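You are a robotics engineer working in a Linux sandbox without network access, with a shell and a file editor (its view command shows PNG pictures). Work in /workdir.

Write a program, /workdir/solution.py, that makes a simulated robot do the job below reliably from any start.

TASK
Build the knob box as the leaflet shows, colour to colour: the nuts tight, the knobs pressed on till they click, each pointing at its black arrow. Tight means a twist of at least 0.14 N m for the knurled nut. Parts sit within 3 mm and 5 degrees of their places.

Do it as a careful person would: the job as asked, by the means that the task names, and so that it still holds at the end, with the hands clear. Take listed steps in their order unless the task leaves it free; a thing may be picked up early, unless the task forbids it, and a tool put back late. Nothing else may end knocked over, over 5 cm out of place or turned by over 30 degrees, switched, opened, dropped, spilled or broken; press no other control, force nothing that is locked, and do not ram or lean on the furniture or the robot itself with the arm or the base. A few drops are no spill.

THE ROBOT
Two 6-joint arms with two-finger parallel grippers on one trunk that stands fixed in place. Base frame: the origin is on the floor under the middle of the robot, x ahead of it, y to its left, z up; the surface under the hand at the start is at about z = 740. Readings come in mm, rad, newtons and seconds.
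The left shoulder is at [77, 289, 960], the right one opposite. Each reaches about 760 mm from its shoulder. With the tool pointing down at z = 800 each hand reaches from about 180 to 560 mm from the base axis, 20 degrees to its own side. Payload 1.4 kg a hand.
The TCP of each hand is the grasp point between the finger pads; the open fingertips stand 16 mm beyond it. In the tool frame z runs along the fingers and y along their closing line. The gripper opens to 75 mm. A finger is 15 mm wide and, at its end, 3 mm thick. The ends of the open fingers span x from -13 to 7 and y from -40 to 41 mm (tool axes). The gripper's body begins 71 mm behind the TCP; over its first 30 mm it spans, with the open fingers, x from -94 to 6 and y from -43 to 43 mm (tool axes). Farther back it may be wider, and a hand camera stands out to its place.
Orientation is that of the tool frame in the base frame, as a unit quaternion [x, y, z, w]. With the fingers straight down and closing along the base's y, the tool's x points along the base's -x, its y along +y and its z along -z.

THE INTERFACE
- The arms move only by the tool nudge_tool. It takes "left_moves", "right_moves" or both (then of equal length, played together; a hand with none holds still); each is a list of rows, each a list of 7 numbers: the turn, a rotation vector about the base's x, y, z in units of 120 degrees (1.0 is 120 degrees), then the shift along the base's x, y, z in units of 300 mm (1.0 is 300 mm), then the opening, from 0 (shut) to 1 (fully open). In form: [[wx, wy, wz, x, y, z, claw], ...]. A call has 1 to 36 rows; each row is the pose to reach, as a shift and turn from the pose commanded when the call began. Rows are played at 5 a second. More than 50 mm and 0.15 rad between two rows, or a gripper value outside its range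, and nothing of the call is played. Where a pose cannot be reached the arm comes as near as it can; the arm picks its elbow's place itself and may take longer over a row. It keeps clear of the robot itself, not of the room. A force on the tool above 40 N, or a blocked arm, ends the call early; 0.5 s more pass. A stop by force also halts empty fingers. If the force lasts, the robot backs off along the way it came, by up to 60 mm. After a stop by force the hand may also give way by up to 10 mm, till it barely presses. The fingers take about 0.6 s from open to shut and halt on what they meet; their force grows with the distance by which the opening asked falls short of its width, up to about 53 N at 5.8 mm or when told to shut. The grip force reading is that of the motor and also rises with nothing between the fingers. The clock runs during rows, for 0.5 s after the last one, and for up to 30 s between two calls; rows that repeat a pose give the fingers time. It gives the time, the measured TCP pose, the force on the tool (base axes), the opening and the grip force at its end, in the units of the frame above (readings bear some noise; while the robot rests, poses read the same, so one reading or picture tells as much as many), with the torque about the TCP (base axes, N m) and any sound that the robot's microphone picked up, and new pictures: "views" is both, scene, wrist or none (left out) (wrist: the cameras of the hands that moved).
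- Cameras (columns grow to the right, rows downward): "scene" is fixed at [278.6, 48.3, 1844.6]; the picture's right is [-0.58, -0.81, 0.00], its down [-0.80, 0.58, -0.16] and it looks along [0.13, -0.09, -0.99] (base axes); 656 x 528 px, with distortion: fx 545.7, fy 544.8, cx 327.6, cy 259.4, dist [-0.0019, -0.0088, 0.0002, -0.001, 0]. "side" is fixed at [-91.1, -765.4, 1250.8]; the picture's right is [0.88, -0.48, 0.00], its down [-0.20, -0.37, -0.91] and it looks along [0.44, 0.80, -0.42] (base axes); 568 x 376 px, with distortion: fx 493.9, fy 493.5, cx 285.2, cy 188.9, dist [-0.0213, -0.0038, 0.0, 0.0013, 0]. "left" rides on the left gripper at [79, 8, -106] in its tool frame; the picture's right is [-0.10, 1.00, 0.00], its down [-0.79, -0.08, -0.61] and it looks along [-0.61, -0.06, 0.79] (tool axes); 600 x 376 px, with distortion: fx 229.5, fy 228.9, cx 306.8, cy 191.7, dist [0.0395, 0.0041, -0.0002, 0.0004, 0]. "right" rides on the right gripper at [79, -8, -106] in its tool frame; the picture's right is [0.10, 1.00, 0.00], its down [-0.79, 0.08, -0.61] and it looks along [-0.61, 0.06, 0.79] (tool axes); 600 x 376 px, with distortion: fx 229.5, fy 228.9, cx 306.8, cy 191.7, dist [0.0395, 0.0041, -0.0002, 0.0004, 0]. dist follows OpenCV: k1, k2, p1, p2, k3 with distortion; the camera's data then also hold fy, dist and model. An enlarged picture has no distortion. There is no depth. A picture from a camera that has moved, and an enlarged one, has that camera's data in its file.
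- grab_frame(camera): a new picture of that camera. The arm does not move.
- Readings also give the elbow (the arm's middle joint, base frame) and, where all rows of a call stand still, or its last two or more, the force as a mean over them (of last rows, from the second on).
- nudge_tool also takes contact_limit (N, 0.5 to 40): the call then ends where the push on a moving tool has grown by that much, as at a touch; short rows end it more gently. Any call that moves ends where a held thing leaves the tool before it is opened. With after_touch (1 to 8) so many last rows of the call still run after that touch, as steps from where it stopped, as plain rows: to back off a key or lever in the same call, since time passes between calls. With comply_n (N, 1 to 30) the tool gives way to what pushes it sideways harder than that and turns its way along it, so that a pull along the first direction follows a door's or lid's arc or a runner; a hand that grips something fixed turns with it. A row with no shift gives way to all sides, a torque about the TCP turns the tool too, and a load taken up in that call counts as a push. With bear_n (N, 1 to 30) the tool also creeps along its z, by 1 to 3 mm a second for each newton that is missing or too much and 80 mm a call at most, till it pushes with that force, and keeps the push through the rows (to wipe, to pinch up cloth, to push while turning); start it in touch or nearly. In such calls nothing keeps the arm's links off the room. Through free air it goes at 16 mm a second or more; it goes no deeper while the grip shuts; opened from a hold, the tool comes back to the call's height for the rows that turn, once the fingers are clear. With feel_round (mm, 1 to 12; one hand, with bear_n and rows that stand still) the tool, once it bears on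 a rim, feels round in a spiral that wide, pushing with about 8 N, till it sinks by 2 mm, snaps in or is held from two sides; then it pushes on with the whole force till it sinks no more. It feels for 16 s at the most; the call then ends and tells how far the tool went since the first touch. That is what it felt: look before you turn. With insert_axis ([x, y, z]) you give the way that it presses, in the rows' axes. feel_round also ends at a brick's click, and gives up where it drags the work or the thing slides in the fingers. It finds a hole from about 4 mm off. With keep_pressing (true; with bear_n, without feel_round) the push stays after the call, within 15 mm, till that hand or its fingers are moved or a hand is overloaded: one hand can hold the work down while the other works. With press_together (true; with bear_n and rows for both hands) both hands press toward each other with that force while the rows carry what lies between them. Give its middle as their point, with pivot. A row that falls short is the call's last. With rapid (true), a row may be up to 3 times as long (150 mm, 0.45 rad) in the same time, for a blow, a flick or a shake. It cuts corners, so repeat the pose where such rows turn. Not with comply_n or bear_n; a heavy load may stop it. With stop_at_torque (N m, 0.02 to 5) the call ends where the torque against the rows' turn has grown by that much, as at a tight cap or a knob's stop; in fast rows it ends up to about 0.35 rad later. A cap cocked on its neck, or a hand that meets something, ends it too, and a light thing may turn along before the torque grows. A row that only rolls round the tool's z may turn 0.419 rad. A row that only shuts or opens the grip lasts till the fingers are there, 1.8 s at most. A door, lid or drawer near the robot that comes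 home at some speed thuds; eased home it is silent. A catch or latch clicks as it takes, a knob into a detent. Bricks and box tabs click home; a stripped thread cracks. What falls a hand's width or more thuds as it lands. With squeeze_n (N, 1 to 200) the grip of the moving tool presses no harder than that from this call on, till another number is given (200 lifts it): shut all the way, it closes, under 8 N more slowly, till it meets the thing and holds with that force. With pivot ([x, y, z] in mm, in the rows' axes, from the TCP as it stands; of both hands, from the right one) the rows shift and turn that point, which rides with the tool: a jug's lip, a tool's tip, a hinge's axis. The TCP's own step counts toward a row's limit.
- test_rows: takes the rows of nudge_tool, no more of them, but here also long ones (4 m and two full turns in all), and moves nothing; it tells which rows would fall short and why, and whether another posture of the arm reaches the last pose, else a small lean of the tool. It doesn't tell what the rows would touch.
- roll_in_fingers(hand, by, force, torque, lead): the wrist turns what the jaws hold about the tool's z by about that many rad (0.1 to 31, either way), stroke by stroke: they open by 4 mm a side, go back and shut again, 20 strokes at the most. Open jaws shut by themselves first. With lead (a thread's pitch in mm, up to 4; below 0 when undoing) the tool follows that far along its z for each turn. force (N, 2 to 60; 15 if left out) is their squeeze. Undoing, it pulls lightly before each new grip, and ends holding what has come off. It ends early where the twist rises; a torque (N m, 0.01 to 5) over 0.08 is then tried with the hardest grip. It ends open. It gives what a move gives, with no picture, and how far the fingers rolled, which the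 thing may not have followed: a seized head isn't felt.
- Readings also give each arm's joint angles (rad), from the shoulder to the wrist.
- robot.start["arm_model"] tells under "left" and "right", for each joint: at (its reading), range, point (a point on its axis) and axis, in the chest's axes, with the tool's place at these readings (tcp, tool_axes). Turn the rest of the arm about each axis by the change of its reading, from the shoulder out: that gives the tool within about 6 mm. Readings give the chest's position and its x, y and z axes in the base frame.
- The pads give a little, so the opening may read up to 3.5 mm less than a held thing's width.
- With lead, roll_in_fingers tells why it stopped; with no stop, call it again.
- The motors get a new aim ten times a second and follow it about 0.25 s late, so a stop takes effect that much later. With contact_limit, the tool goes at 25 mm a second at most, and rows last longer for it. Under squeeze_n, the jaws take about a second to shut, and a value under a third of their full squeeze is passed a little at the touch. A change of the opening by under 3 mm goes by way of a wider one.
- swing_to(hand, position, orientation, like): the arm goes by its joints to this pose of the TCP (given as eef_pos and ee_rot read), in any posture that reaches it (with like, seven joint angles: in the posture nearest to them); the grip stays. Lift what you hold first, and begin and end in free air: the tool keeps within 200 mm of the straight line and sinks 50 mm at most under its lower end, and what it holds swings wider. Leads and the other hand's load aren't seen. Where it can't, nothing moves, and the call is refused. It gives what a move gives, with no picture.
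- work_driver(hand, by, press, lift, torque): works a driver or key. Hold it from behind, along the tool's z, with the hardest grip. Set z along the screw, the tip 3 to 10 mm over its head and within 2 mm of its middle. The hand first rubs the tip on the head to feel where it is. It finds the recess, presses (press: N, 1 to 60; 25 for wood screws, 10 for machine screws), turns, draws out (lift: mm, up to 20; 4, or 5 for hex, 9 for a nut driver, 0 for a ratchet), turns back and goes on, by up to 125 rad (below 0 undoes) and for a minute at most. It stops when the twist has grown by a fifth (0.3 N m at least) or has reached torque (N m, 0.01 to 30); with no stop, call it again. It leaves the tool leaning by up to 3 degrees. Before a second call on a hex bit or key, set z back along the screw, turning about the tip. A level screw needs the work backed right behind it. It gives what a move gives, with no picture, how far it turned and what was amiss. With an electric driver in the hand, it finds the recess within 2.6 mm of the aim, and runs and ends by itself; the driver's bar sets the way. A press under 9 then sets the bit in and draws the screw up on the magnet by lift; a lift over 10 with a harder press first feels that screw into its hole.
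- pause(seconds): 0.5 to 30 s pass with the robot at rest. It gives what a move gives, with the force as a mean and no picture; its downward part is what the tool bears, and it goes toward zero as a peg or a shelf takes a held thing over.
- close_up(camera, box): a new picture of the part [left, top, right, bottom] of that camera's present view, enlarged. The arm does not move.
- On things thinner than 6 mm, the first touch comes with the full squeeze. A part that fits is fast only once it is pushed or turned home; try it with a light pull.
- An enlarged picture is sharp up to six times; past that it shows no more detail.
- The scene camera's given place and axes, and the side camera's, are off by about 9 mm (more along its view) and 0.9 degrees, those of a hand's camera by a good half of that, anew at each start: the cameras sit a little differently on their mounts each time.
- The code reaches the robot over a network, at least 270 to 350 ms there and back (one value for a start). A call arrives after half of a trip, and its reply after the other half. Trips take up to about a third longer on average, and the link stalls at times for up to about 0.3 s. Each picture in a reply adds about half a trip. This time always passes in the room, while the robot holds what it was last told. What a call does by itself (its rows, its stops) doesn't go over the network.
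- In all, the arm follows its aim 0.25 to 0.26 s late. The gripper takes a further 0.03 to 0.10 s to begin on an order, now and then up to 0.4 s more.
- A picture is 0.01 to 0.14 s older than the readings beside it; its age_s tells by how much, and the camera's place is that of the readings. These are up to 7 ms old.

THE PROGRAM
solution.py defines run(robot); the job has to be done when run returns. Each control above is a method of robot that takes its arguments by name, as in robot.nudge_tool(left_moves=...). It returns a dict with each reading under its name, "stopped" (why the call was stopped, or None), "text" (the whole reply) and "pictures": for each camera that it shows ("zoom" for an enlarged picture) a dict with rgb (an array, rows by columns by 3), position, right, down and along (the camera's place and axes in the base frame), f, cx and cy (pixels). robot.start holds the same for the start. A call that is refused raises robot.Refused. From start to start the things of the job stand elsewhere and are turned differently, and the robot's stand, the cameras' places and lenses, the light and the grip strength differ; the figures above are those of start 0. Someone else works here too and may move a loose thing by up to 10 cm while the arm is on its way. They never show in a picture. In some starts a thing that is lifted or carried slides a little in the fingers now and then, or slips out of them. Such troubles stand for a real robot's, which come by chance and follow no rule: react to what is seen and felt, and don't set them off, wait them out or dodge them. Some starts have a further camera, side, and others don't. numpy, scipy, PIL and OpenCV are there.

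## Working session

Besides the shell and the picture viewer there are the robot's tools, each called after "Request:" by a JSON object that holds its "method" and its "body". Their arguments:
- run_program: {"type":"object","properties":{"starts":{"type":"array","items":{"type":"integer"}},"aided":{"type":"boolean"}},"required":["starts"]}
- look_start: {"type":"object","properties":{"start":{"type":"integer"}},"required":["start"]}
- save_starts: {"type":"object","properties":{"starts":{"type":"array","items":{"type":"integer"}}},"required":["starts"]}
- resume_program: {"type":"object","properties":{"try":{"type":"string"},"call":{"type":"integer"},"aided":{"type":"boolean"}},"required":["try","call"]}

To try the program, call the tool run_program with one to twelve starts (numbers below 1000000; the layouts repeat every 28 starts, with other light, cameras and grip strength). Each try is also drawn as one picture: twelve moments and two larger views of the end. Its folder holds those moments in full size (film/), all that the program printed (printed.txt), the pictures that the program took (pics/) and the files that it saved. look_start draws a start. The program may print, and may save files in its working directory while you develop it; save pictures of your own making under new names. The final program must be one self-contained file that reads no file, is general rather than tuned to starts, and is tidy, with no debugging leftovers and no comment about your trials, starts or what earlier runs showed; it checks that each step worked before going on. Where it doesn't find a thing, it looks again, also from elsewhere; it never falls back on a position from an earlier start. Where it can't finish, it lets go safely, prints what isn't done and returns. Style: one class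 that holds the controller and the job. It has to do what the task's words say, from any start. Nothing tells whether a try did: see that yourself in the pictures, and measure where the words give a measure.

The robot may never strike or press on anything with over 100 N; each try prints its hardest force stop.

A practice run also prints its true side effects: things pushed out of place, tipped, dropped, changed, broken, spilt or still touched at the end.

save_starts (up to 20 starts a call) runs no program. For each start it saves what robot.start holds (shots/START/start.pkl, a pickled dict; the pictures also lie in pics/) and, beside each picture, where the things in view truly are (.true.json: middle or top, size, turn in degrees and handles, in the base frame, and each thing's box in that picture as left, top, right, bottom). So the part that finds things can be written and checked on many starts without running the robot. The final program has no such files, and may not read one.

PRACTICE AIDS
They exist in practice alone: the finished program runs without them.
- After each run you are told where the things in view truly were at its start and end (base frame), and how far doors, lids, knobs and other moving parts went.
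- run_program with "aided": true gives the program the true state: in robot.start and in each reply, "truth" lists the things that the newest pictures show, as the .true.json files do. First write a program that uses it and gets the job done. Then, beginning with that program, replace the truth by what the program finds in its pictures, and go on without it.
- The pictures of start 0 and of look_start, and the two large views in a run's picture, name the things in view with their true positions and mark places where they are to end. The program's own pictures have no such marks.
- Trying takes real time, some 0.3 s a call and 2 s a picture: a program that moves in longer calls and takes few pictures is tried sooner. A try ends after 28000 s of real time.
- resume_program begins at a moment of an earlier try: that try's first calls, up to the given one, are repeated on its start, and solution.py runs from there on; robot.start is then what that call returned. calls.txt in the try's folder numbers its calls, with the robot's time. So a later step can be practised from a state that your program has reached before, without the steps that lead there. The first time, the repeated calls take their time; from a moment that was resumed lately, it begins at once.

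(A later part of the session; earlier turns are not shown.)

```bash
cd /workdir && wc -l src/* && cat mk build.sh && cat src/f_motion.py
```

```text
  113 src/a_geom.py
  273 src/b_shapes.py
  170 src/c_fit.py
  251 src/d_find.py
   88 src/e_kin.py
  227 src/f_motion.py
  195 src/g_see.py
  143 src/g_survey.py
  142 src/h_plan.py
  156 src/i_job.py
  165 src/j_build.py
  103 src/k_job.py
 2026 total
#!/bin/sh
# [DROPS="'red pot',"] [SEED=n] [EXTRA=file] mk [STOP tag] [RESUME state file]
printf "STOP = '%s'\nRESUME = '/workdir/%s'\nDROPS = [%s]\nSEED = %s\nCAP = %s\n" "$1" "$2" "$DROPS" "${SEED:-0}" "${CAP:-6000}" > dev/conf.py
./build.sh dev/harness.py dev/conf.py dev/full.py $EXTRA
#!/bin/sh
cat src/*.py "$@" > solution.py && python3 -c "import ast;ast.parse(open('solution.py').read())" && wc -l solution.py


# ------------------------------------------------------ controller and job

CRUISE = TABLE + 72
TRIES = 6
# Here both hands can work on the box from straight above.
SITE = pose(rot(-Z * np.pi / 2), (345, 0, TABLE))
# The front top edge of the robot's stand (x, z), and the middle of the ball
# round the gripper that the robot keeps clear of it.
STAND, WRIST_BALL = (165, 860), (-49, 0, -88)


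class KnobBoxBuilder:
    """Controls both arms and builds the box.

    A step that doesn't work raises RuntimeError with what was seen or felt.
    """

    def __init__(self, robot):
        self.robot = robot
        self.random = np.random.default_rng(0)
        self.scene = self.eye_of('scene')
        self.arms = [self.arm_of('left', 1), self.arm_of('right', -1)]
        self.eyes = [*self.arms, self.scene]
        self.board = self.part_of('board', board_form())
        self.case = self.part_of('case', case_form())
        self.panel = self.part_of('panel', panel_form())
        self.pots = [self.part_of('pot', pot_form(c), c) for c in COLOURS]
        self.nuts = [self.part_of('nut', nut_form(), c) for c in COLOURS]
        self.knobs = [self.part_of('knob', knob_form(c), c) for c in COLOURS]
        self.parts = [self.case, *self.pots, self.panel, *self.nuts,
                      *self.knobs]
        self.marks = []
        self.note(robot.start)

    def eye_of(self, name, tool=np.eye(4)):
        picture = self.robot.start['pictures'][name]
        axes = np.array([picture[key] for key in ('right', 'down', 'along')])
        mount = inv(tool) @ pose(rot(rotvec(axes.T)), picture['position'])
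        return Record(name=name, tool=tool, mount=mount, given=mount,
                      f=picture['f'], joints=None, sightings=[],
                      centre=np.array([picture['cx'], picture['cy']]),
                      size=np.array(picture['rgb'].shape[1::-1]))

    def arm_of(self, name, side):
        start = self.robot.start
        arm = self.eye_of(name, self.reading(start, name))
        arm.nominal = chain_of(start['arm_model'][name],
                               np.array(start['chest position']))
        arm.chain = Record(**vars(arm.nominal))
        arm.aim = inverse(arm.nominal, arm.tool)[0]
        arm.side, arm.opening, arm.load, arm.hold = side, OPEN, None, None
        arm.strain = 0
        return arm

    @staticmethod
    def part_of(kind, form, colour=''):
        """A part is placed once it has been brought to its seat, and built
        once it has been seen to sit right."""
        seat = np.array([*SEATS.get(colour, (0, 0)), LEVELS.get(kind, 0)])
        return Record(name=f'{colour} {kind}'.strip(), kind=kind, colour=colour,
                      form=form, seat=seat, pose=None, last=None,
                      placed=False, built=False, clicked=False)

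    @staticmethod
    def reading(reply, name):
        return pose(Rotation.from_quat(reply[f'{name}_ee_rot']).as_matrix(),
                    reply[f'{name}_eef_pos'])

    def other(self, arm):
        return self.arms[arm.side > 0]

    # ------------------------------------------------------------- motion

    def note(self, reply):
        """Takes over the readings of a reply."""
        for arm in self.arms:
            arm.read = inverse(arm.nominal, self.reading(reply, arm.name))[0]
            arm.joints = arm.read - PLAY * np.tanh((arm.aim - arm.read) / 0.004)
            arm.tool = forward(arm.chain, arm.joints)
            arm.width = reply[f'{arm.name}_width']
            arm.force = np.array(reply.get(f'{arm.name}_mean force',
                                           reply[f'{arm.name}_ft_force']))
            arm.torque = np.array(reply[f'{arm.name}_ft_torque'])
        self.listen(reply)

    def listen(self, reply):
        """Credits a click to the knob that is being put on."""
        if 'snap' in reply['text'] or 'click' in reply['text']:
            for knob in self.knobs:
                knob.clicked |= knob.placed

    def swing(self, arm, joints):
        """Commands a posture outright, so that the command is known."""
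        goal = forward(arm.nominal, joints)
        arm.aim, arm.strain = joints, 0
        try:
            self.note(self.robot.swing_to(
                hand=arm.name, position=goal[:3, 3].tolist(),
                orientation=Rotation.from_matrix(
                    goal[:3, :3]).as_quat().tolist()))
        except self.robot.Refused:
            arm.aim = arm.read

    def send(self, arm, aims, **options):
        """Commands one posture after the other. Tells whether the stop on
        torque, if one is asked for, ended it."""
        rows = [arm.aim]
        for aim in aims:
            step = gap(*forward(arm.nominal, [aim, rows[-1]]))
            count = int(rows_for(step) / 1.1) + 1
            rows.extend(np.linspace(rows[-1], aim, count + 1)[1:])
        for first in range(0, len(rows) - 1, 36):
            batch = rows[first:first + 37]
            origin, *tools = forward(arm.nominal, batch)
            steps = np.array([gap(tool, origin) for tool in tools])
            moves = np.c_[steps[:, 3:] / (120 * DEG), steps[:, :3] / 300,
                          np.full(len(steps), arm.opening / OPEN)]
            reply = self.robot.nudge_tool(
                **{f'{arm.name}_moves': moves.tolist()}, **options)
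            arm.aim = batch[-1]
            self.note(reply)
            if reply['stopped']:
                self.swing(arm, arm.read)
                if 'torque grew' in reply['stopped']:
                    return True
                raise RuntimeError(reply['stopped'])
            if 'out of reach' in reply['text']:
                self.swing(arm, arm.read)
                raise RuntimeError(f'the {arm.name} arm fell short')
        return False

    def follow(self, arm, path, push=0.0, **options):
        """Moves the tool along poses, leading each joint by its friction
        and by what it takes to bear the load and to push down with so many
        newtons."""
        push -= WEIGHTS.get(arm.load and arm.load.kind, 0)
        postures, margins = inverse(arm.chain, np.array(path))
        if margins.min() < -0.03:
            raise RuntimeError(f'the way is out of the {arm.name} reach')
        slack = FRICTION + PLAY
        lead, aims = np.clip(arm.aim - arm.joints - arm.strain,
                             -2 * slack, 2 * slack), []
        for last, joints, tool in zip([arm.joints, *postures], postures, path):
            share = 1 - np.exp(-((joints - last) / 0.001) ** 2)
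            lead += share * (np.sign(joints - last) * slack - lead)
            arm.strain = push and -push / STIFFNESS * jacobian_of(
                arm.chain, joints, tool[:3, 3])[2]
            aims.append(joints + lead + arm.strain)
        return self.send(arm, aims, **options)

    def nudge(self, arm, *steps):
        """Moves the command by small steps, each counted from where it is."""
        aim = forward(arm.chain, arm.aim)
        path = np.array([moved(aim, np.r_[step, 0, 0, 0][:6]) for step in steps])
        self.send(arm, inverse(arm.chain, path)[0])

    def grip(self, arm, opening, squeeze=30):
        arm.opening = opening
        self.send(arm, [arm.aim], squeeze_n=squeeze)

    def raised(self, arm, tool):
        """The tool's pose, lifted till hand and load clear all parts."""
        skin = hand_skin(OPEN)
        if arm.load:
            skin = np.vstack([skin, apply(arm.hold, arm.load.form.skin)])
        return lifted(tool, max(CRUISE - apply(tool, skin)[:, 2].min(), 0))

    def travel(self, arm, goal, opening=None):
        """Takes the tool over the top of everything to the goal."""
        start, end = self.raised(arm, arm.tool), self.raised(arm, goal)
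        path = []
        if not is_near(start, arm.tool, 6, 1):
            path = straight(arm.tool, start)
            if opening not in (None, arm.opening):
                self.follow(arm, path)
                path = []
        a, b = inverse(arm.chain, np.array([start, end]))[0]
        marks = forward(arm.chain, np.linspace(a, b, 7))
        length = 6 * max(map(rows_for, map(gap, marks[1:], marks)))
        path += [self.raised(arm, forward(arm.chain, a + share * (b - a)))
                 for share in eased(length)]
        if not is_near(end, goal, 0.1, 1):
            path += straight(end, goal)
        arm.opening = opening or arm.opening
        self.follow(arm, path)
        if np.abs(arm.aim - arm.strain - arm.read).max() > 0.045:
            self.swing(arm, arm.aim)

    def park(self, arm, outward=0):
        rest = pose(DOWN, (210 + abs(outward) / 5, (330 + outward) * arm.side,
                           TABLE + 220))
        if not is_near(arm.tool, rest, 40, 12):
            self.travel(arm, rest)

    def lower(self, arm, goal, entry=0.0, beyond=0.0):
        """Steps down to the goal, steering sideways by the readings.

        The steps are short from a little over the height `entry` on. The
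        tool goes up to `beyond` mm past the goal, and stops once it is held
        up. Gives the tool's height over the goal.
        """
        level, held = arm.tool[2, 3], False
        while not held and arm.tool[2, 3] - level < 18:
            miss, before = gap(goal, arm.tool), arm.tool[2, 3]
            if miss[2] > beyond - 1.5:
                break
            step = np.clip(miss * (0.7, 0.7, 0, 0.4, 0.4, 0.6), -4, 4)
            step[2] = -np.clip((-miss[2] - entry) / 3.5, 3, 8)
            level += step[2]
            self.nudge(arm, step)
            held = arm.force[2] > (3.5 if before - arm.tool[2, 3] < 1 else 7)
        return arm.tool[2, 3] - goal[2, 3]

    def wiggle(self, arm, goal, radius):
        """Rubs the load in circles round its place, with a light push."""
        centre = lifted(goal, arm.tool[2, 3] - goal[2, 3])
        radii = radius * np.r_[np.linspace(0.4, 1, 24), np.linspace(1, 0, 9)]
        self.follow(arm, [shift(*rot(Z * row * np.pi / 6)[0] * r) @ centre
                          for row, r in enumerate(radii)], push=4)
        self.relax(arm)

    def relax(self, arm):
        """Takes the push off the tool."""
        arm.strain = 0
        self.send(arm, np.linspace(arm.aim, arm.read, 3)[1:])
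```

```bash
cd /workdir && cat src/a_geom.py src/b_shapes.py src/e_kin.py
```

```text
"""Builds the knob box: case, potentiometers, panel, nuts and knobs.

Lengths are in mm, angles in rad. A pose is a 4 x 4 matrix. Every part is
found by fitting its shape to enlarged pictures, and every step is checked
the same way before the next one begins.
"""
from functools import cache
from itertools import product
from types import SimpleNamespace as Record

import cv2
import numpy as np
from numpy.linalg import inv, norm
from scipy.optimize import least_squares
from scipy.spatial import ConvexHull
from scipy.spatial.transform import Rotation

# ---------------------------------------------------------------- geometry

X, Y, Z = np.eye(3)
DEG = np.pi / 180
DOWN = np.diag([-1.0, 1.0, -1.0])


def unit(v):
    return v / np.maximum(norm(v, axis=-1, keepdims=True), 1e-9)


def rot(vector):
    return Rotation.from_rotvec(vector).as_matrix()


def rotvec(matrix):
    return Rotation.from_matrix(matrix).as_rotvec()


def wrap(angle):
    return (angle + np.pi) % (2 * np.pi) - np.pi


def pose(rotation=np.eye(3), position=(0, 0, 0)):
    result = np.eye(4)
    result[:3, :3], result[:3, 3] = rotation, position
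    return result


def shift(x, y, z):
    return pose(position=(x, y, z))


def turn(vector):
    return pose(rot(vector))


def apply(frame, points):
    return np.asarray(points, float) @ frame[:3, :3].T + frame[:3, 3]


def moved(frame, step):
    """The pose shifted by step[:3] and turned about itself by step[3:]."""
    return pose(rot(step[3:]) @ frame[:3, :3], frame[:3, 3] + step[:3])


def gap(goal, frame):
    """The step that moves frame to goal; both may be stacked."""
    turned = goal[..., :3, :3] @ np.swapaxes(frame[..., :3, :3], -1, -2)
    return np.concatenate([(goal - frame)[..., :3, 3], rotvec(turned)], -1)


def swing(a, b):
    """The least rotation that takes direction a to direction b."""
    axis = np.cross(a, b)
    angle = np.arctan2(norm(axis), a @ b)
    return rot(unit(axis if norm(axis) > 1e-6 else np.cross(a, a[::-1] + Y))
               * angle)


def tilt_of(frame):
    return np.arccos(np.clip(frame[2, 2], -1, 1))


def yaw_of(frame):
    level = swing(frame[:3, 2], Z) @ frame[:3, 0]
    return np.arctan2(level[1], level[0])


def levelled(frame):
    return pose(rot(Z * yaw_of(frame)), frame[:3, 3])


def lifted(frame, height):
    return shift(0, 0, height) @ frame


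def is_near(a, b, distance, angle):
    step = gap(a, b)
    return norm(step[:3]) < distance and norm(step[3:]) < angle * DEG


def eased(length):
    """Shares of a way that is so many rows long, gentle at both ends."""
    rows = np.arange(1, int(length) + 4)
    pace = np.minimum(np.minimum(rows, rows[::-1]), 3)
    return np.cumsum(pace) / pace.sum()


def rows_for(step):
    return max(norm(step[:3]) / 42, norm(step[3:]) / 0.13)


def straight(start, goal):
    step = gap(goal, start)
    return [moved(start, step * share) for share in eased(rows_for(step))]


# ------------------------------------------------------- the kit's shapes

TABLE, BOARD_TOP, RAIL_TOP = 740.0, 749.0, 757.0
# Where on the board the panel lies ready, on two rails.
RAILS = np.array([0.0, -12.0])
COLOURS = ('red', 'yellow', 'green', 'blue')
SEATS = {colour: (56.0 * i - 84, 3.0) for i, colour in enumerate(COLOURS)}
# Height of each kind's underside in the finished box, over the case's foot.
LEVELS = {'case': 0.0, 'pot': 8.5, 'panel': 23.0, 'nut': 26.0, 'knob': 35.0}
# How far the hand may lean (degrees) when it puts each kind in its place.
LEANS = {'case': (-30, 50), 'pot': (-10, 34), 'panel': (-30, 50),
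         'nut': (0, 0), 'knob': (0, 10)}
# Heights over its place at which each kind first meets the box, and down to
# which the hand can simply lower it.
ENTRIES = {'pot': (6.6, 0), 'panel': (25.5, 5), 'nut': (22.5, 7),
           'knob': (13.5, 1)}
# The weights (N) under which an arm sags.
WEIGHTS = {'case': 5.0, 'panel': 1.0}
# How high over its place a nut rests on the start of its thread.
THREAD = 6.0
TIP, OPEN = 14.5, 75.0
HARDEST = 200
# The twist (N m) that has to be read on a nut: the 0.14 that are asked for,
# with the wrist's friction and the reading's noise on top.
TIGHT = 0.3


def arc(x, y, z, radius, count, start=0.0, end=2 * np.pi):
    """Edge points on a level arc, as rows of position and direction."""
    a = start + (end - start) * (np.arange(count) + 0.5) / count
    return np.c_[x + radius * np.cos(a), y + radius * np.sin(a), z + 0 * a,
                 -np.sin(a), np.cos(a), 0 * a]


def lines(corners, counts):
    corners = np.array(corners, float)
    return np.vstack([np.c_[a + np.outer((np.arange(n) + 0.5) / n, b - a),
                            np.tile(unit(b - a), (n, 1))]
                      for a, b, n in zip(corners, corners[1:], counts)])


def oblong(x0, x1, y0, y1, z, nx, ny):
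    return lines([(x0, y0, z), (x1, y0, z), (x1, y1, z), (x0, y1, z),
                  (x0, y0, z)], [nx, ny, nx, ny])


def block(x0, x1, y0, y1, z0, z1, paint=''):
    return Record(low=(x0, y0, z0), high=(x1, y1, z1), radius=0, bore=0,
                  paint=paint, flank=0)


def drum(radius, z0, z1, paint='', flank=0, bore=0):
    """An upright cylinder with so many edge points on either flank."""
    return Record(low=(-radius, -radius, z0), high=(radius, radius, z1),
                  radius=radius, bore=bore, paint=paint, flank=flank)


def walls(x0, x1, y0, y1, z0, z1, thick, paint=''):
    return [block(x0, x1, y0, y0 + thick, z0, z1, paint),
            block(x0, x1, y1 - thick, y1, z0, z1, paint),
            block(x0, x0 + thick, y0, y1, z0, z1, paint),
            block(x1 - thick, x1, y0, y1, z0, z1, paint)]


def form_of(edges, solids):
    """A shape: the edges that it shows and the solids that it is made of."""
    form = Record(edges=np.vstack(edges), solids=solids,
                  paints=[solid.paint for solid in solids])
    for key in ('low', 'high', 'radius', 'bore'):
        setattr(form, key, np.array([getattr(s, key) for s in solids], float))
    form.centres = (form.low + form.high)[:, :2] / 2
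    form.middle = (form.low.min(axis=0) + form.high.max(axis=0)) / 2
    form.reach = norm(form.high.max(axis=0) - form.middle)
    form.skin = np.vstack([
        arc(*centre, z, s.radius, 16) if s.radius else
        oblong(s.low[0], s.high[0], s.low[1], s.high[1], z,
               *(2 + np.subtract(s.high, s.low)[:2] // 8).astype(int))
        for s, centre in zip(solids, form.centres)
        for z in (s.low[2], s.high[2])])[:, :3]
    return form


def joined(forms, offsets):
    """One shape made of several, each shifted by its offset."""
    pairs = list(zip(forms, offsets))
    return form_of(
        [form.edges + np.r_[offset, 0, 0, 0] for form, offset in pairs],
        [Record(**vars(s) | {'low': s.low + offset, 'high': s.high + offset})
         for form, offset in pairs for s in form.solids])


def board_form():
    return form_of([oblong(-350, 350, -150, 150, 9, 100, 40)],
                   [block(-350, 350, -150, 150, 0, 9)]
                   + [block(x - 4, x + 4, -50, 26, 9, 17) for x in (-56, 56)])


def case_form():
    edges = [oblong(d - 114, 114 - d, d - 30, 30 - d, 23, 50, 12)
             for d in (0, 2.5)]
    solids = [block(-114, 114, -30, 30, 0, 9),
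              *walls(-114, 114, -30, 30, 0, 23, 2.5)]
    for colour, (x, y) in SEATS.items():
        edges += [oblong(x - 15.35 + d, x + 15.35 - d, d - 21.45, 18.45 - d,
                         z, 9, 12)
                  for d, z in ((0, 15.1), (1.4, 15.1), (3.1, 13.1))]
        edges += [arc(x, y, 9, 11.65, 48), arc(x, y, 9, 3.35, 20)]
        solids += walls(x - 15.35, x + 15.35, -21.45, 18.45, 9, 15.1, 2, colour)
    return form_of(edges, solids)


def panel_form():
    edges = [oblong(-113, 113, -29, 29, z, 40, 10) for z in (0, 3)]
    solids = [block(-113, 113, -29, 29, 0, 2.9)]
    for colour, (x, y) in SEATS.items():
        edges += [arc(x, y, 3, radius, 36, -42 * DEG, 222 * DEG)
                  for radius in (15.65, 18.35)]
        edges += [arc(x, y, 3, 4.85, 20),
                  lines([(x - 3.6, 28.4, 3), (x, 22.2, 3), (x + 3.6, 28.4, 3)],
                        [4, 4])]
        solids += [block(x + dx - wide, x + dx + wide, y + dy - 8 + wide,
                         y + dy + 8 - wide, 2, 3, colour)
                   for dx, dy, wide in ((-16.6, 0, 1.5), (16.6, 0, 1.5),
                                        (0, 16.6, 6.5))]
    return form_of(edges, solids)


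def pot_form(colour):
    edges = [arc(0, 0, z, radius, count) for z, radius, count in (
        (0, 12, 40), (13.8, 12, 40), (14.9, 10.95, 64), (14.9, 4.5, 20),
        (24.6, 2.9, 16), (37.8, 2.9, 12), (40, 2, 12))]
    edges += [lines([(-11, -6, z), (-11, -21, z), (11, -21, z), (11, -6, z)],
                    [10, 14, 10]) for z in (0, 12.55)]
    edges += [lines([(x, -21, 0), (x, -21, 12.5)], [6]) for x in (-11, 11)]
    edges += [oblong(x - 1.3, x + 1.3, -20.3, -14, 12.85, 1, 3)
              for x in (-7, 0, 7)]
    return form_of(edges, [
        drum(12, 0, 13.8, '', 8), drum(10.95, 13, 14.9, colour),
        drum(4.5, 14.9, 24, '', 7), drum(2.9, 24, 39, colour, 14),
        block(-11, 11, -21, -5, 0, 12.55, 'brown')])


def nut_form():
    edges = [arc(0, 0, z, radius, 48) for z in (0, 8) for radius in (10.5, 4.74)]
    return form_of(edges, [drum(10.5, 0, 8, 'brass', 8, 4.74)])


def knob_form(colour):
    edges = [arc(0, 0, z, radius, 56)
             for z, radius in ((18, 10.68), (16.6, 11.82), (0, 11.7))]
    edges.append(arc(0, 0, 0, 3, 35))
    edges.append(lines([(-1.2, 10.5, 18.1), (-1.2, 0.9, 18.1),
                        (1.2, 0.9, 18.1), (1.2, 10.5, 18.1)], [16, 3, 16]))
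    return form_of(edges, [drum(11.75, 0, 16.6, colour, 14),
                           drum(10.68, 16, 18, colour)])


def finger_outline(width, side):
    """A finger's corners in the tool frame, from its back round its tip."""
    profile = np.array([(-60, 0, -50), (-22.1, 0, -5.5), (-5.3, 0, TIP),
                        (5.9, 0, TIP), (5.9, 2.75, TIP), (5.9, 7.65, -12.6),
                        (5.9, 21, -44.5), (5.9, 26, -60)])
    return (profile + Y * (width / 2 + 0.1)) * (1, side, 1)


def fingers_form(width):
    edges = [lines(finger_outline(width, side)[1:-1], [20, 14, 6, 26, 26])
             for side in (-1, 1)]
    return form_of(edges, [block(-1, 1, -1, 1, -1, 1)])


@cache
def hand_skin(width):
    """Points on the gripper and its camera, in the tool frame."""
    points = []
    for z in TIP - np.array([0, 3, 6, 10, 14, 19, 25, 32, 40, 50, 60]):
        back = np.interp(z, [-45, -30, TIP], [-94, -45, -5.5])
        thick = np.interp(z, [-45, -12, TIP], [21, 7.6, 2.8])
        points += product(np.linspace(back, 6, int((6 - back) / 6) + 2),
                          [s * (width / 2 + t) for s in (-1, 1)
                           for t in (0, thick)], [z])
    points += product(np.linspace(-94, 6, 8), np.linspace(-43, 43, 7), [-60])
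    for x, z in ((70, -114), (90, -99), (104, -119)):
        points += [(x, y, z) for y in (-20, -7, 7, 20)]
    return np.array(points, float)


@cache
def hand_corners(width):
    skin = hand_skin(width)
    return skin[ConvexHull(skin).vertices]


def distance_to(form, frame, points):
    """The least distance from the points to a form's solids."""
    local = apply(inv(frame), points)
    local = local[norm(local - form.middle, axis=1) < form.reach + 40, None]
    if not len(local):
        return 40.0
    out = np.maximum(np.maximum(form.low - local, local - form.high), 0)
    radial = norm(local[..., :2] - form.centres, axis=-1) - form.radius
    side = np.where(form.radius > 0, np.maximum(radial, 0),
                    norm(out[..., :2], axis=-1))
    return min(np.hypot(side, out[..., 2]).min(), 40.0)


def grasp_of(tool, width, lean, cost, touch):
    """A way to hold a part: the tool's pose in the part's own frame. With
    touch, the fingertips feel their way down from so many mm higher."""
    return Record(tool=tool, width=width, opening=min(width + 16, OPEN),
                  lean=lean, cost=cost, touch=touch)


@cache
def upright_grasps(kind):
    everyway = [(a, 0) for a in range(0, 360, 10)]
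    leans = (0, 10, 20, 27, 34, 40, 45, 50, -10, -20, -30)
    # Width, height of the fingertips, touch, cost, side tilts, (azimuth, x).
    families = {
        'pot': [(9, 16, 4.5, 0, [0], everyway)],
        'nut': [(21, 2, 0.5, 0, [0], everyway)],
        'knob': [(24, 5, 0, 0, [0], everyway)],
        'case': [(60, 8, 0, 0, [0], product((0, 180), (0, -25, 25))),
                 (30, 10.5, 1, 4, [0], [(90, 0), (270, 0)])],
        'panel': [(58, -4.5, 0, 0, [0, -3, 3], product(
            (0, 180), (0, -14, 14, -42, 42, -56, 56, -70, 70))),
            (58, 0.4, 1, 5, [0], product((0, 180), (0, -14, 14)))]}
    grasps = []
    for width, height, touch, cost, tilts, places in families[kind]:
        for (azimuth, x), lean, tilt in product(places, leans, tilts):
            corner = np.clip(lean / 20, -1, 1) * (3 if width < 30 else 6)
            rise = (6 - abs(corner)) * abs(np.sin(lean * DEG))
            tool = (shift(x, 0, height + rise) @ turn(Z * azimuth * DEG)
                    @ turn(X * tilt * DEG) @ pose(DOWN) @ turn(-Y * lean * DEG)
                    @ shift(-corner, 0, -TIP))
            grasps.append(grasp_of(tool, width, lean, cost + (lean / 25) ** 2
                                   + (x / 45) ** 2 + abs(tilt) / 2, touch))
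    return grasps


def tipping_grasps(part):
    """Grasps across a round part that lies over, closing on a level line."""
    azimuth = np.arctan2(part.pose[2, 1], part.pose[2, 0])
    upward, across, _ = (part.form.skin @ rot(Z * azimuth)).T
    low, high = np.sort(across[upward > -5])[[0, -1]]
    # Width, its middle, height on the part's axis, cost and touch.
    holds = [(round(high - low), (low + high) / 2, part.form.high[0, 2] / 2, 6, 0)]
    if part.kind == 'pot':
        holds.append((9, 0, 30, 0, 1))
    return [grasp_of(turn(Z * azimuth) @ shift(0, middle, height) @ turn(Z * flip)
                     @ pose(DOWN) @ turn(-Y * lean * DEG)
                     @ shift(x, 0, depth - TIP), width, lean, cost + 5 - depth, touch)
            for width, middle, height, cost, touch in holds
            for flip in (0, np.pi) for lean in range(0, 360, 10)
            for x, depth in ((0, 5), (0, 3), (3, 2), (-3, 2))]


def is_small(part):
    return part.form.reach < 50


def missing(parts):
    return [part for part in parts if part.pose is None]


def lies_over(part):
    return is_small(part) and tilt_of(part.pose) > 45 * DEG


def grasps_of(part):
    return tipping_grasps(part) if lies_over(part) else upright_grasps(part.kind)


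# --------------------------------------------------------------- kinematics

JOINTS = [0, 1, 3, 4, 5, 6]
# Per joint: how far it trails its command, and the play behind its encoder.
FRICTION = np.array([3.5, 12, 8, 7, 7, 6]) / 1000
PLAY = np.array([3, 0, 0, 0, 1.5, 1.5]) / 1000
STIFFNESS = np.array([80, 80, 80, 10, 10, 10]) * 1000


def chain_of(model, chest):
    """An arm's measures. Its links lie in one plane, as complex numbers."""
    at, limits, points, axes = (np.array(model[key], float)[JOINTS]
                                for key in ('at', 'range', 'point', 'axis'))
    tool = pose(np.array(model['tool_axes']).T, model['tcp'])
    outward, ahead = np.cross(axes[1], Z), tool[:3, 2]
    wrist = points[4] + axes[4] * (axes[4] @ (points[5] - points[4]))
    plane = outward + 1j * Z
    pitch = ahead @ plane / abs(ahead @ plane)
    hinge = unit(np.cross(axes[1], ahead)) @ tool[:3, :3]
    return Record(
        at=at, limits=limits, foot=points[0] + chest, pitch=pitch,
        links=np.diff(np.vstack([points[:4], wrist]) @ plane),
        wrist=apply(inv(tool), wrist),
        angles=np.array([np.arctan2(outward[1], outward[0]),
                         np.arcsin(ahead @ axes[1]),
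                         np.arctan2(hinge[1], hinge[0])]),
        signs=np.sign([axes[0, 2], np.cross(axes[4], ahead) @ axes[1],
                       -axes[5] @ ahead]))


def forward(chain, joints):
    """The tool's pose for joint angles; both may be stacked."""
    change = np.asarray(joints) - chain.at
    angles = chain.angles + chain.signs * change[..., [0, 4, 5]]
    heading, side, roll = np.split(angles, 3, axis=-1)
    turns = np.exp(-1j * np.cumsum(change[..., 1:4], axis=-1))
    wrist = (chain.links[0] + turns @ chain.links[1:])[..., None]
    pitch = chain.pitch * turns[..., 2:]
    outward = np.cos(heading) * X + np.sin(heading) * Y
    normal = np.cos(heading) * Y - np.sin(heading) * X
    ahead = (np.cos(side) * (pitch.real * outward + pitch.imag * Z)
             + np.sin(side) * normal)
    hinge = pitch.imag * outward - pitch.real * Z
    first = np.cos(roll) * hinge - np.sin(roll) * np.cross(ahead, hinge)
    tool = np.zeros(change.shape[:-1] + (4, 4))
    tool[..., :3, :3] = np.stack([first, np.cross(ahead, first), ahead], -1)
    tool[..., :3, 3] = (chain.foot + wrist.real * outward + wrist.imag * Z
                        - tool[..., :3, :3] @ chain.wrist)
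    tool[..., 3, 3] = 1
    return tool


def inverse(chain, tool):
    """Joint angles for tool poses, and how far these are from a limit."""
    ahead = tool[..., :3, 2]
    wrist = tool[..., :3, :3] @ chain.wrist + tool[..., :3, 3] - chain.foot
    outward = unit(wrist * (1, 1, 0))
    normal, plane = np.cross(Z, outward), outward + 1j * Z
    pitch = -np.angle((ahead * plane).sum(-1) / chain.pitch)
    shoulder, upper, fore, last = chain.links
    span = (wrist * plane).sum(-1) - shoulder - last * np.exp(-1j * pitch)
    cosine = ((abs(span) ** 2 - abs(upper) ** 2 - abs(fore) ** 2)
              / (2 * abs(upper * fore)))
    bend = np.arccos(np.clip(cosine, -1, 1))
    elbow = bend + np.angle(fore / upper)
    lift = -np.angle(span / (upper + fore * np.exp(-1j * elbow)))
    hinge = np.cross(normal, ahead)
    angles = np.stack([np.arctan2(outward[..., 1], outward[..., 0]),
                       np.arcsin(np.clip((ahead * normal).sum(-1), -1, 1)),
                       np.arctan2((hinge * tool[..., :3, 1]).sum(-1),
                                  (hinge * tool[..., :3, 0]).sum(-1))], -1)
    joints = np.empty(wrist.shape[:-1] + (6,))
    joints[..., [0, 4, 5]] = (angles - chain.angles) * chain.signs
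    joints[..., 1:4] = np.stack([lift, elbow, pitch - lift - elbow], -1)
    joints = wrap(joints + chain.at)
    margin = np.minimum(joints - chain.limits[:, 0],
                        chain.limits[:, 1] - joints).min(-1)
    return joints, np.minimum(margin, (bend - 0.2) / 1.5)


def jacobian_of(chain, joints, point):
    """How a point on the tool shifts, and the tool turns, with each joint."""
    tools = forward(chain, joints + np.vstack([np.eye(6) * 1e-5, np.zeros(6)]))
    moves = tools[:6] @ inv(tools[6])
    return np.c_[moves[:, :3, :3] @ point + moves[:, :3, 3] - point,
                 rotvec(moves[:, :3, :3])].T * 1e5
```

```bash
cd /workdir && cat src/c_fit.py src/d_find.py
```

```text
# ------------------------------------------------------------ shape fitting

def view_of(picture, camera):
    """A picture as the fitting needs it; camera is its pose."""
    logs = np.log(picture['rgb'].astype(np.float32) + 16)
    shade = logs.mean(axis=2, keepdims=True)
    return Record(rgb=picture['rgb'], camera=camera, f=picture['f'],
                  centre=np.array([picture['cx'], picture['cy']]),
                  size=np.array(logs.shape[1::-1]), hidden=None,
                  tones=1.6 * logs - 0.6 * shade, slopes={}, paints={})


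def project(view, points):
    local = apply(inv(view.camera), points)
    depth = np.maximum(local[..., 2:], 1)
    return local[..., :2] / depth * view.f + view.centre


def rays(view, pixels):
    flat = (np.asarray(pixels, float) - view.centre) / view.f
    return unit(flat @ view.camera[:3, :2].T + view.camera[:3, 2])


def at_height(view, pixels, z):
    """The points of that height which the pixels show."""
    eye, way = view.camera[:3, 3], rays(view, pixels)
    return eye + way * (z - eye[2]) / np.minimum(way[..., 2:], -1e-3)


def sample(image, pixels):
    grid = pixels.astype(np.float32).reshape(len(pixels), -1, 2)
    found = cv2.remap(image, grid, None, cv2.INTER_LINEAR)
    return found.reshape(pixels.shape[:-1] + image.shape[2:])


def first_hits(form, eye, points):
    """Per ray from eye (0) to a point (1), where it enters each solid."""
    way = points - eye
    way = np.where(np.abs(way) < 1e-9, 1e-9, way)
    enter, leave = -np.inf, np.inf
    for k in range(3):
        a = (form.low[:, k] + 0.12 - eye[k]) / way[:, k:k + 1]
        b = (form.high[:, k] - 0.12 - eye[k]) / way[:, k:k + 1]
        enter = np.maximum(enter, np.minimum(a, b))
        leave = np.minimum(leave, np.maximum(a, b))
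    ray, solid = np.nonzero((enter < leave) & (form.radius > 0))
    way, start = way[ray, :2], eye[:2] - form.centres[solid]
    speed = (way ** 2).sum(axis=1)
    nearest = -(way * start).sum(axis=1) / speed
    miss = (start ** 2).sum(axis=1) - nearest ** 2 * speed
    outer, inner = (np.sqrt(np.maximum(radius[solid] ** 2 - miss, 0) / speed)
                    for radius in (form.radius - 0.12, form.bore * 1.025))
    first = np.maximum(enter[ray, solid], nearest - outer)
    enter[ray, solid] = np.where(np.abs(first - nearest) < inner,
                                 nearest + inner, first)
    leave[ray, solid] = np.minimum(leave[ray, solid], nearest + outer)
    return np.where((enter < leave) & (leave > 0), enter, np.inf)


def in_sight(view, points, covers):
    """Which points lie in the picture, behind no finger and no cover."""
    pixels = project(view, points)
    seen = ((pixels > 3) & (pixels < view.size - 4)).all(axis=1)
    if view.hidden is not None:
        seen &= sample(view.hidden, pixels) == 0
    for form, frame in covers:
        back = inv(frame)
        hits = first_hits(form, apply(back, view.camera[:3, 3]),
                          apply(back, points[seen]))
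        seen[seen] = hits.min(axis=1) >= 1
    return seen


def edges_from(form, eye):
    """The form's edges and the flanks of its drums as seen from eye."""
    edges = [form.edges]
    for solid, centre in zip(form.solids, form.centres):
        if solid.flank:
            x, y = eye[:2] - centre
            spread = np.arccos(min(solid.radius / np.hypot(x, y), 1))
            for angle in np.arctan2(y, x) + (-spread, spread):
                foot = centre + solid.radius * rot(Z * angle)[:2, 0]
                edges.append(lines([(*foot, solid.low[2]),
                                    (*foot, solid.high[2] - 1)], [solid.flank]))
    return np.vstack(edges)


def slopes_of(view, blur):
    """The structure tensor of the picture, in units of a clear edge."""
    if blur not in view.slopes:
        tones = cv2.GaussianBlur(view.tones, (0, 0), blur)
        dx = cv2.Sobel(tones, -1, 1, 0, scale=1 / 8)
        dy = cv2.Sobel(tones, -1, 0, 1, scale=1 / 8)
        total = np.ones((1, 3))
        tensor = cv2.merge([cv2.transform(a * b, total)
                            for a, b in ((dx, dx), (dx, dy), (dy, dy))])
        grain = np.median(tensor[::5, ::5, 0] + tensor[::5, ::5, 2])
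        view.slopes[blur] = tensor / np.float32(
            6 * grain + 0.003 / (1 + blur ** 2))
    return view.slopes[blur]


def edge_candidates(view, pixels, normals, reach):
    """Offsets and strengths of the picture's edges along each normal."""
    step = max(reach / 12, 0.75)
    offsets = np.arange(-reach - step, reach + 1.5 * step, step)
    tensor = sample(slopes_of(view, step),
                    pixels[:, None] + offsets[:, None] * normals[:, None])
    nx, ny = normals[:, :1], normals[:, 1:]
    across = (tensor[..., 0] * nx * nx + 2 * tensor[..., 1] * nx * ny
              + tensor[..., 2] * ny * ny)
    along = tensor[..., 0] + tensor[..., 2] - across
    level = np.sqrt(np.maximum(across - 2 * along, 0))
    before, here, after = level[:, :-2], level[:, 1:-1], level[:, 2:]
    peak = (here > before) & (here >= after)
    fine = 0.5 * (after - before) / np.maximum(2 * here - before - after, 1e-6)
    strength = here ** 2 / (1 + here ** 2) * (here > 0.5) * peak
    strength *= np.sqrt(here / (here.max(axis=1, keepdims=True) + 1e-6))
    return offsets[1:-1] + step * fine * peak, strength


def match_edges(view, form, frame, reach, covers):
    """The visible edge points: their Jacobian and their candidates."""
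    eye = view.camera[:3, 3]
    edges = edges_from(form, apply(inv(frame), eye))
    points = apply(frame, edges[:, :3])
    seen = in_sight(view, points, [(form, frame), *covers])
    if seen.sum() < 12:
        return None
    points = points[seen]
    planes = np.cross(points - eye, edges[seen, 3:] @ frame[:3, :3].T)
    normals = planes @ view.camera[:3, :2]
    length = norm(normals, axis=1, keepdims=True) + 1e-9
    depth = (points - eye) @ view.camera[:3, 2:3]
    pull = planes / length * view.f / depth
    offsets, strength = edge_candidates(view, project(view, points),
                                        normals / length, reach)
    return Record(jacobian=np.c_[pull, np.cross(points - frame[:3, 3], pull)],
                  offsets=offsets, strength=strength, normals=normals / length)


def fit(view, form, guess, reaches, covers, slack):
    """Fits a form's pose to the edges within each reach (pixels) in turn.

    slack tells how far from the guess the pose may lie (mm, rad). The score
    is the share of the visible edges that the picture bears out, counted
    alike for all directions.
    """
    frame, prior = guess, np.diag(np.repeat(slack, 3) ** -2.0)
    for reach in reaches:
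        edges = match_edges(view, form, frame, reach, covers)
        if not edges:
            return Record(pose=guess, score=0.0, count=0)
        step, home = np.zeros(6), gap(guess, frame)
        for sigma in reach * np.array([0.6, 0.5, 0.4, 0.33, 0.3, 0.3]):
            miss = edges.offsets - (edges.jacobian @ step)[:, None]
            votes = edges.strength * np.exp(-0.5 * (miss / sigma) ** 2)
            shares = votes / (votes.sum(axis=1, keepdims=True) + 0.15)
            shares /= (2 * sigma) ** 2
            weight = edges.jacobian.T * shares.sum(axis=1) @ edges.jacobian + prior
            pull = edges.jacobian.T @ (shares * edges.offsets).sum(axis=1)
            step = np.linalg.solve(weight, pull + prior @ home)
        frame = moved(frame, step)
    close = np.sqrt(edges.strength) * np.exp(-0.5 * (miss / 1.3) ** 2)
    borne, whole = (abs(np.linalg.det(edges.normals.T * share @ edges.normals))
                    for share in (close.max(axis=1), 1))
    return Record(pose=frame, score=np.sqrt(borne / (whole + 1e-6)),
                  count=len(miss), weight=weight)


# ------------------------------------------------------------ shape finding

# Per paint: its hue, how far the hue may stray (degrees), least saturation.
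PAINTS = {'red': (0, 15, 0.35), 'yellow': (48, 15, 0.4),
          'green': (135, 40, 0.25), 'blue': (220, 20, 0.35),
          'brown': (21, 11, 0.35), 'brass': (44, 15, 0.5)}
# The merit of a fit that needs no second opinion.
SURE = 1.6
# What a view of a small part has to show round it.
CROSS = 32 * np.array([X, -X, Y, -Y])


def hue_match(hue, paint):
    middle, stray, _ = PAINTS[paint]
    off = np.abs(hue - middle)
    return np.clip((stray - np.minimum(off, 360 - off)) / 6 + 0.5, 0, 1)


def paint_map(view, paint):
    """How much each pixel looks like that paint, from 0 to 1."""
    if not view.paints:
        rgb = cv2.GaussianBlur(view.rgb.astype(np.float32) + 3, (0, 0), 1)
        some = rgb[::6, ::6].reshape(-1, 3)
        vivid = 1 - some.min(axis=1) / some.max(axis=1)
        cast = np.median(unit(some[vivid <= np.quantile(vivid, 0.4)]), axis=0)
        view.paints[None] = cv2.split(cv2.cvtColor(rgb / cast,
                                                   cv2.COLOR_RGB2HSV))
    if paint not in view.paints:
        hue, saturation, _ = view.paints[None]
        view.paints[paint] = hue_match(hue, paint) * np.clip(
            (saturation - PAINTS[paint][2]) * 6 + 0.5, 0, 1)
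        if paint == 'brass':
            red, green, blue = cv2.split(view.rgb.astype(np.float32))
            view.paints[paint][(red > 240) & (green > 232)
                               & (blue < green - 10)] = 1
    return view.paints[paint]


def coarse_maps(view, scale, names):
    """Shrunken maps: the edges by their doubled angle, then the paints."""
    key = (scale, *names)
    if key not in view.slopes:
        xx, xy, yy = cv2.split(slopes_of(view, max(0.75, scale / 3)))
        maps = [(xx - yy) / (xx + yy + 2), 2 * xy / (xx + yy + 2)]
        maps += [paint_map(view, name) for name in names]
        width, height = view.size // scale
        view.slopes[key] = [
            cv2.resize(m[:height * scale, :width * scale], (width, height),
                       interpolation=cv2.INTER_AREA) for m in maps]
    return view.slopes[key]


def slide(view, form, frame, search, covers=()):
    """Slides the form across the picture by up to search mm.

    Gives the best pose, its match, and the tint: what the paints add to
    the match. Gives None if the form is out of sight.
    """
    eye, back = view.camera[:3, 3], inv(frame)
    middle = apply(frame, form.middle)
    per_mm = view.f / max((middle - eye) @ view.camera[:3, 2], 90)
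    scale = max(1, round(per_mm * (0.7 if form.reach < 50 else 1.3)))
    edges = edges_from(form, apply(back, eye))
    points = apply(frame, edges[:, :3])
    shown = first_hits(form, apply(back, eye), edges[:, :3]).min(axis=1) >= 1
    spots = (project(view, points) + 0.5) / scale
    room, span = view.size // scale, int(search * per_mm / scale)
    shown &= ((spots > -span) & (spots < room + span)).all(axis=1)
    if shown.sum() < 12:
        return None
    ways = unit(project(view, apply(frame, edges[:, :3] + edges[:, 3:] / 10))
                - project(view, points))[shown]
    low = spots[shown].min(axis=0).astype(int) - 4
    width, height = spots[shown].max(axis=0).astype(int) + 5 - low
    cells = (spots[shown] - low).astype(int)
    kernels = []
    for value in (ways[:, 1] ** 2 - ways[:, 0] ** 2,
                  -2 * ways[:, 0] * ways[:, 1]):
        kernel = np.zeros((height, width), np.float32)
        np.add.at(kernel, (cells[:, 1], cells[:, 0]), value / len(cells))
        kernels.append(cv2.GaussianBlur(kernel, (0, 0), 0.7))
    grid = np.mgrid[:height, :width][::-1].reshape(2, -1).T
    far = eye + 3000 * rays(view, (grid + low + 0.5) * scale - 0.5)
    hits = first_hits(form, apply(back, eye), apply(back, far))
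    paints = np.where(np.isfinite(hits.min(axis=1)),
                      np.array(form.paints, str)[hits.argmin(axis=1)], '')
    free = np.ones(len(grid), bool)
    for cover, place in covers:
        free &= first_hits(cover, apply(inv(place), eye), apply(
            inv(place), far)).min(axis=1) >= hits.min(axis=1)
    names = sorted({p for p in form.paints if p})
    free = free.reshape(height, width)
    masks = [(paints == name).reshape(height, width) & free for name in names]
    area = sum(mask.sum() for mask in masks) + 1
    for mask in masks:
        halo = (cv2.dilate(mask.astype(np.uint8), np.ones((7, 7))) > mask) & free
        kernel = mask - halo * mask.sum() / (halo.sum() + 1)
        kernels.append((0.6 * kernel / area).astype(np.float32))
    start = np.maximum(low - span, np.minimum(low, [-width // 2, -height // 2]))
    end = np.minimum(low + span, np.maximum(low, room - [width // 2, height // 2]))
    cut = np.float32([[1, 0, -start[0]], [0, 1, -start[1]]])
    size = tuple(int(n) for n in end - start + [width, height])
    terms = [cv2.matchTemplate(cv2.warpAffine(m, cut, size), k, cv2.TM_CCORR)
             for m, k in zip(coarse_maps(view, scale, names), kernels)]
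    _, match, _, cell = cv2.minMaxLoc(sum(terms))
    way = rays(view, project(view, middle) + (cell + start - low) * scale)
    return Record(pose=shift(*eye + way * norm(middle - eye) - middle) @ frame,
                  match=match, tint=sum(term[cell[::-1]] for term in terms[2:]))


def find(view, form, guesses, search, covers=(), slack=(12, 0.2)):
    """The best fit of a form near one of the guessed poses."""
    starts = [slide(view, form, guess, search, covers) for guess in guesses]
    best = Record(pose=guesses[0], score=0.0, match=0.0, tint=0.0, count=0)
    for start in sorted(filter(None, starts), key=lambda s: -s.match)[:3]:
        per_mm = view.f / norm(apply(start.pose, form.middle) - view.camera[:3, 3])
        for widest in (3.2 * per_mm, 1.5 * per_mm):
            reaches = [r for r in (24, 16, 12, 9, 6, 6) if r <= widest]
            found = fit(view, form, start.pose, reaches + [4, 4, 3], covers, slack)
            slid = slide(view, form, found.pose, 0, covers)
            if slid and norm(gap(found.pose, start.pose)[3:]) < 0.6:
                found.match, found.tint = slid.match, slid.tint
                best = max(best, found, key=merit)
    return best


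def merit(found):
    return found.score + found.match


def is_good(found):
    return found.score > 0.5 and merit(found) > 1.15 and found.count > 30


def pointer_angle(view, frame):
    """By how much a knob's pose has to turn to agree with its pointer."""
    angles = np.arange(0, 360, 3) * DEG
    spokes = rot(np.outer(angles, Z))[:, None, :, 1] * np.c_[3:10.1:0.5]
    tones = sample(view.tones, project(view, apply(frame, spokes + 18 * Z)))
    sides = np.minimum(*(norm(tones - np.roll(tones, step, axis=0), axis=2)
                         for step in (-10, 10)))
    return angles[sum(np.roll(sides.mean(axis=1), step)
                      for step in range(-2, 3)).argmax()]


def colour_of(view, form, frame):
    """The colour that a form's coloured solids show the most of."""
    eye = apply(inv(frame), view.camera[:3, 3])
    points = np.vstack([form.skin * (k, k, 1) for k in (0.9, 0.7, 0.5)])
    hits = first_hits(form, eye, points)
    painted = np.isin(form.paints, COLOURS)[hits.argmin(axis=1)]
    pixels = project(view, apply(frame, points))
    return max(COLOURS, key=lambda c: sample(paint_map(view, c), pixels) @ painted)


def find_part(view, part, guesses, search, covers):
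    found = find(view, part.form, guesses, search, covers)
    if part.kind == 'knob' and found.score > 0.3:
        turned = found.pose @ turn(Z * pointer_angle(view, found.pose))
        found = max(found, find(view, part.form, [turned], 1, covers), key=merit)
    if (part.kind in ('pot', 'knob')
            and colour_of(view, part.form, found.pose) != part.colour):
        found.score = 0.0
    return found


def lying_at(part, point, upright):
    """Poses of a small part with its middle at a point: either the upright
    ones, or all others."""
    tilts = {'pot': (22, 45, 72, 100), 'nut': (25, 45, 65, 90),
             'knob': (25, 50, 90, 180)}[part.kind]
    tilts = [(0, 0)] if upright else product(range(0, 360, 30), tilts)
    spins = range(0, 360, 360 if part.kind != 'pot' else 15 if upright else 30)
    return [pose(rot(Z * heading * DEG) @ rot(X * tilt * DEG)
                 @ rot(Z * spin * DEG), point) @ shift(*-part.form.middle)
            for (heading, tilt), spin in product(tilts, spins)]


# The plan is a picture of the work area from straight above.
PLAN = np.dstack(np.meshgrid(np.arange(170, 820, 1.5), np.arange(-660, 660, 1.5),
                             TABLE + 15, indexing='ij'))


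def plan_of(views):
    rgb = np.zeros(PLAN.shape, np.uint8)
    for view in views:
        pixels = project(view, PLAN)
        inside = ((pixels >= 0) & (pixels <= view.size - 1)).all(axis=2)
        rgb[inside] = sample(view.rgb, pixels)[inside]
    return Record(rgb=rgb, paints={})


def disc_mean(image, radius):
    size = 2 * round(radius / 1.5) + 1
    disc = cv2.getStructuringElement(cv2.MORPH_ELLIPSE, (size, size))
    return cv2.filter2D(np.float32(image), -1, disc / disc.sum())


def peaks(image, least, apart, count):
    """The cells of the plan's highest peaks, so many mm apart."""
    image, cells = image.copy(), []
    while len(cells) < count and image.max() > least:
        cells.append(np.unravel_index(image.argmax(), image.shape))
        image[norm(PLAN - PLAN[cells[-1]], axis=2) < apart] = 0
    return cells


def streaks(plan):
    """Per colour, where the plan shows thin lines of it, however pale."""
    ratio = (plan.rgb + 8.0) / (cv2.medianBlur(plan.rgb, 13) + 8.0)
    hue, saturation, _ = cv2.split(cv2.cvtColor(np.float32(ratio),
                                                cv2.COLOR_RGB2HSV))
    return {colour: hue_match(hue, colour) * np.clip(saturation * 8 - 0.6, 0, 1)
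            for colour in COLOURS}


def colour_rows(plan):
    """Poses at which the plan shows the four colours in their order."""
    maps = {colour: np.log(np.clip(disc_mean(streak, 21) / 0.002, 1, 100))
            for colour, streak in streaks(plan).items()}
    best, yaws = np.zeros((2, *PLAN.shape[:2]))
    for yaw in np.arange(0, 360, 3) * DEG:
        way = np.array([np.sin(yaw), np.cos(yaw)]) / 1.5
        match = sum(cv2.warpAffine(maps[colour], np.c_[np.eye(2), -x * way],
                                   best.shape[::-1])
                    for colour, (x, _) in SEATS.items()) / 4
        yaws[match > best], best = yaw, np.maximum(best, match)
    return [pose(rot(Z * yaws[cell]), PLAN[cell])
            for cell in peaks(best, 1.4, 65, 8)]


def roundness(plan):
    """How much the edges near each cell of the plan run round it."""
    dy, dx = np.gradient(np.log(plan.rgb + 16.0), axis=(0, 1))
    edges = ((dx + 1j * dy) ** 2).sum(axis=2)
    edges /= abs(edges) + 0.0036
    spokes = np.tensordot([1j, 1], np.mgrid[-10:11, -10:11], 1)
    ring = np.exp(2j * np.angle(spokes)) * (abs(spokes) < 9.5) / (abs(spokes) + 2)
    return (cv2.filter2D(edges.real, -1, ring.real)
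            + cv2.filter2D(edges.imag, -1, ring.imag)) / abs(ring).sum()


def spots(plan):
    """Points where something small stands out, the most striking first."""
    logs = np.log(plan.rgb + 16.0) - np.log(cv2.medianBlur(plan.rgb, 41) + 16.0)
    tint = norm(logs - logs.mean(axis=2, keepdims=True), axis=2)
    odd = np.clip(norm(logs, axis=2) / 0.4, 0, 1) + np.clip(tint / 0.15, 0, 2)
    lone = disc_mean(odd, 10) + disc_mean(odd, 17) - 2 * disc_mean(odd, 45)
    return [PLAN[cell] for cell in peaks(lone + 10 * roundness(plan), 1, 22, 90)]
```

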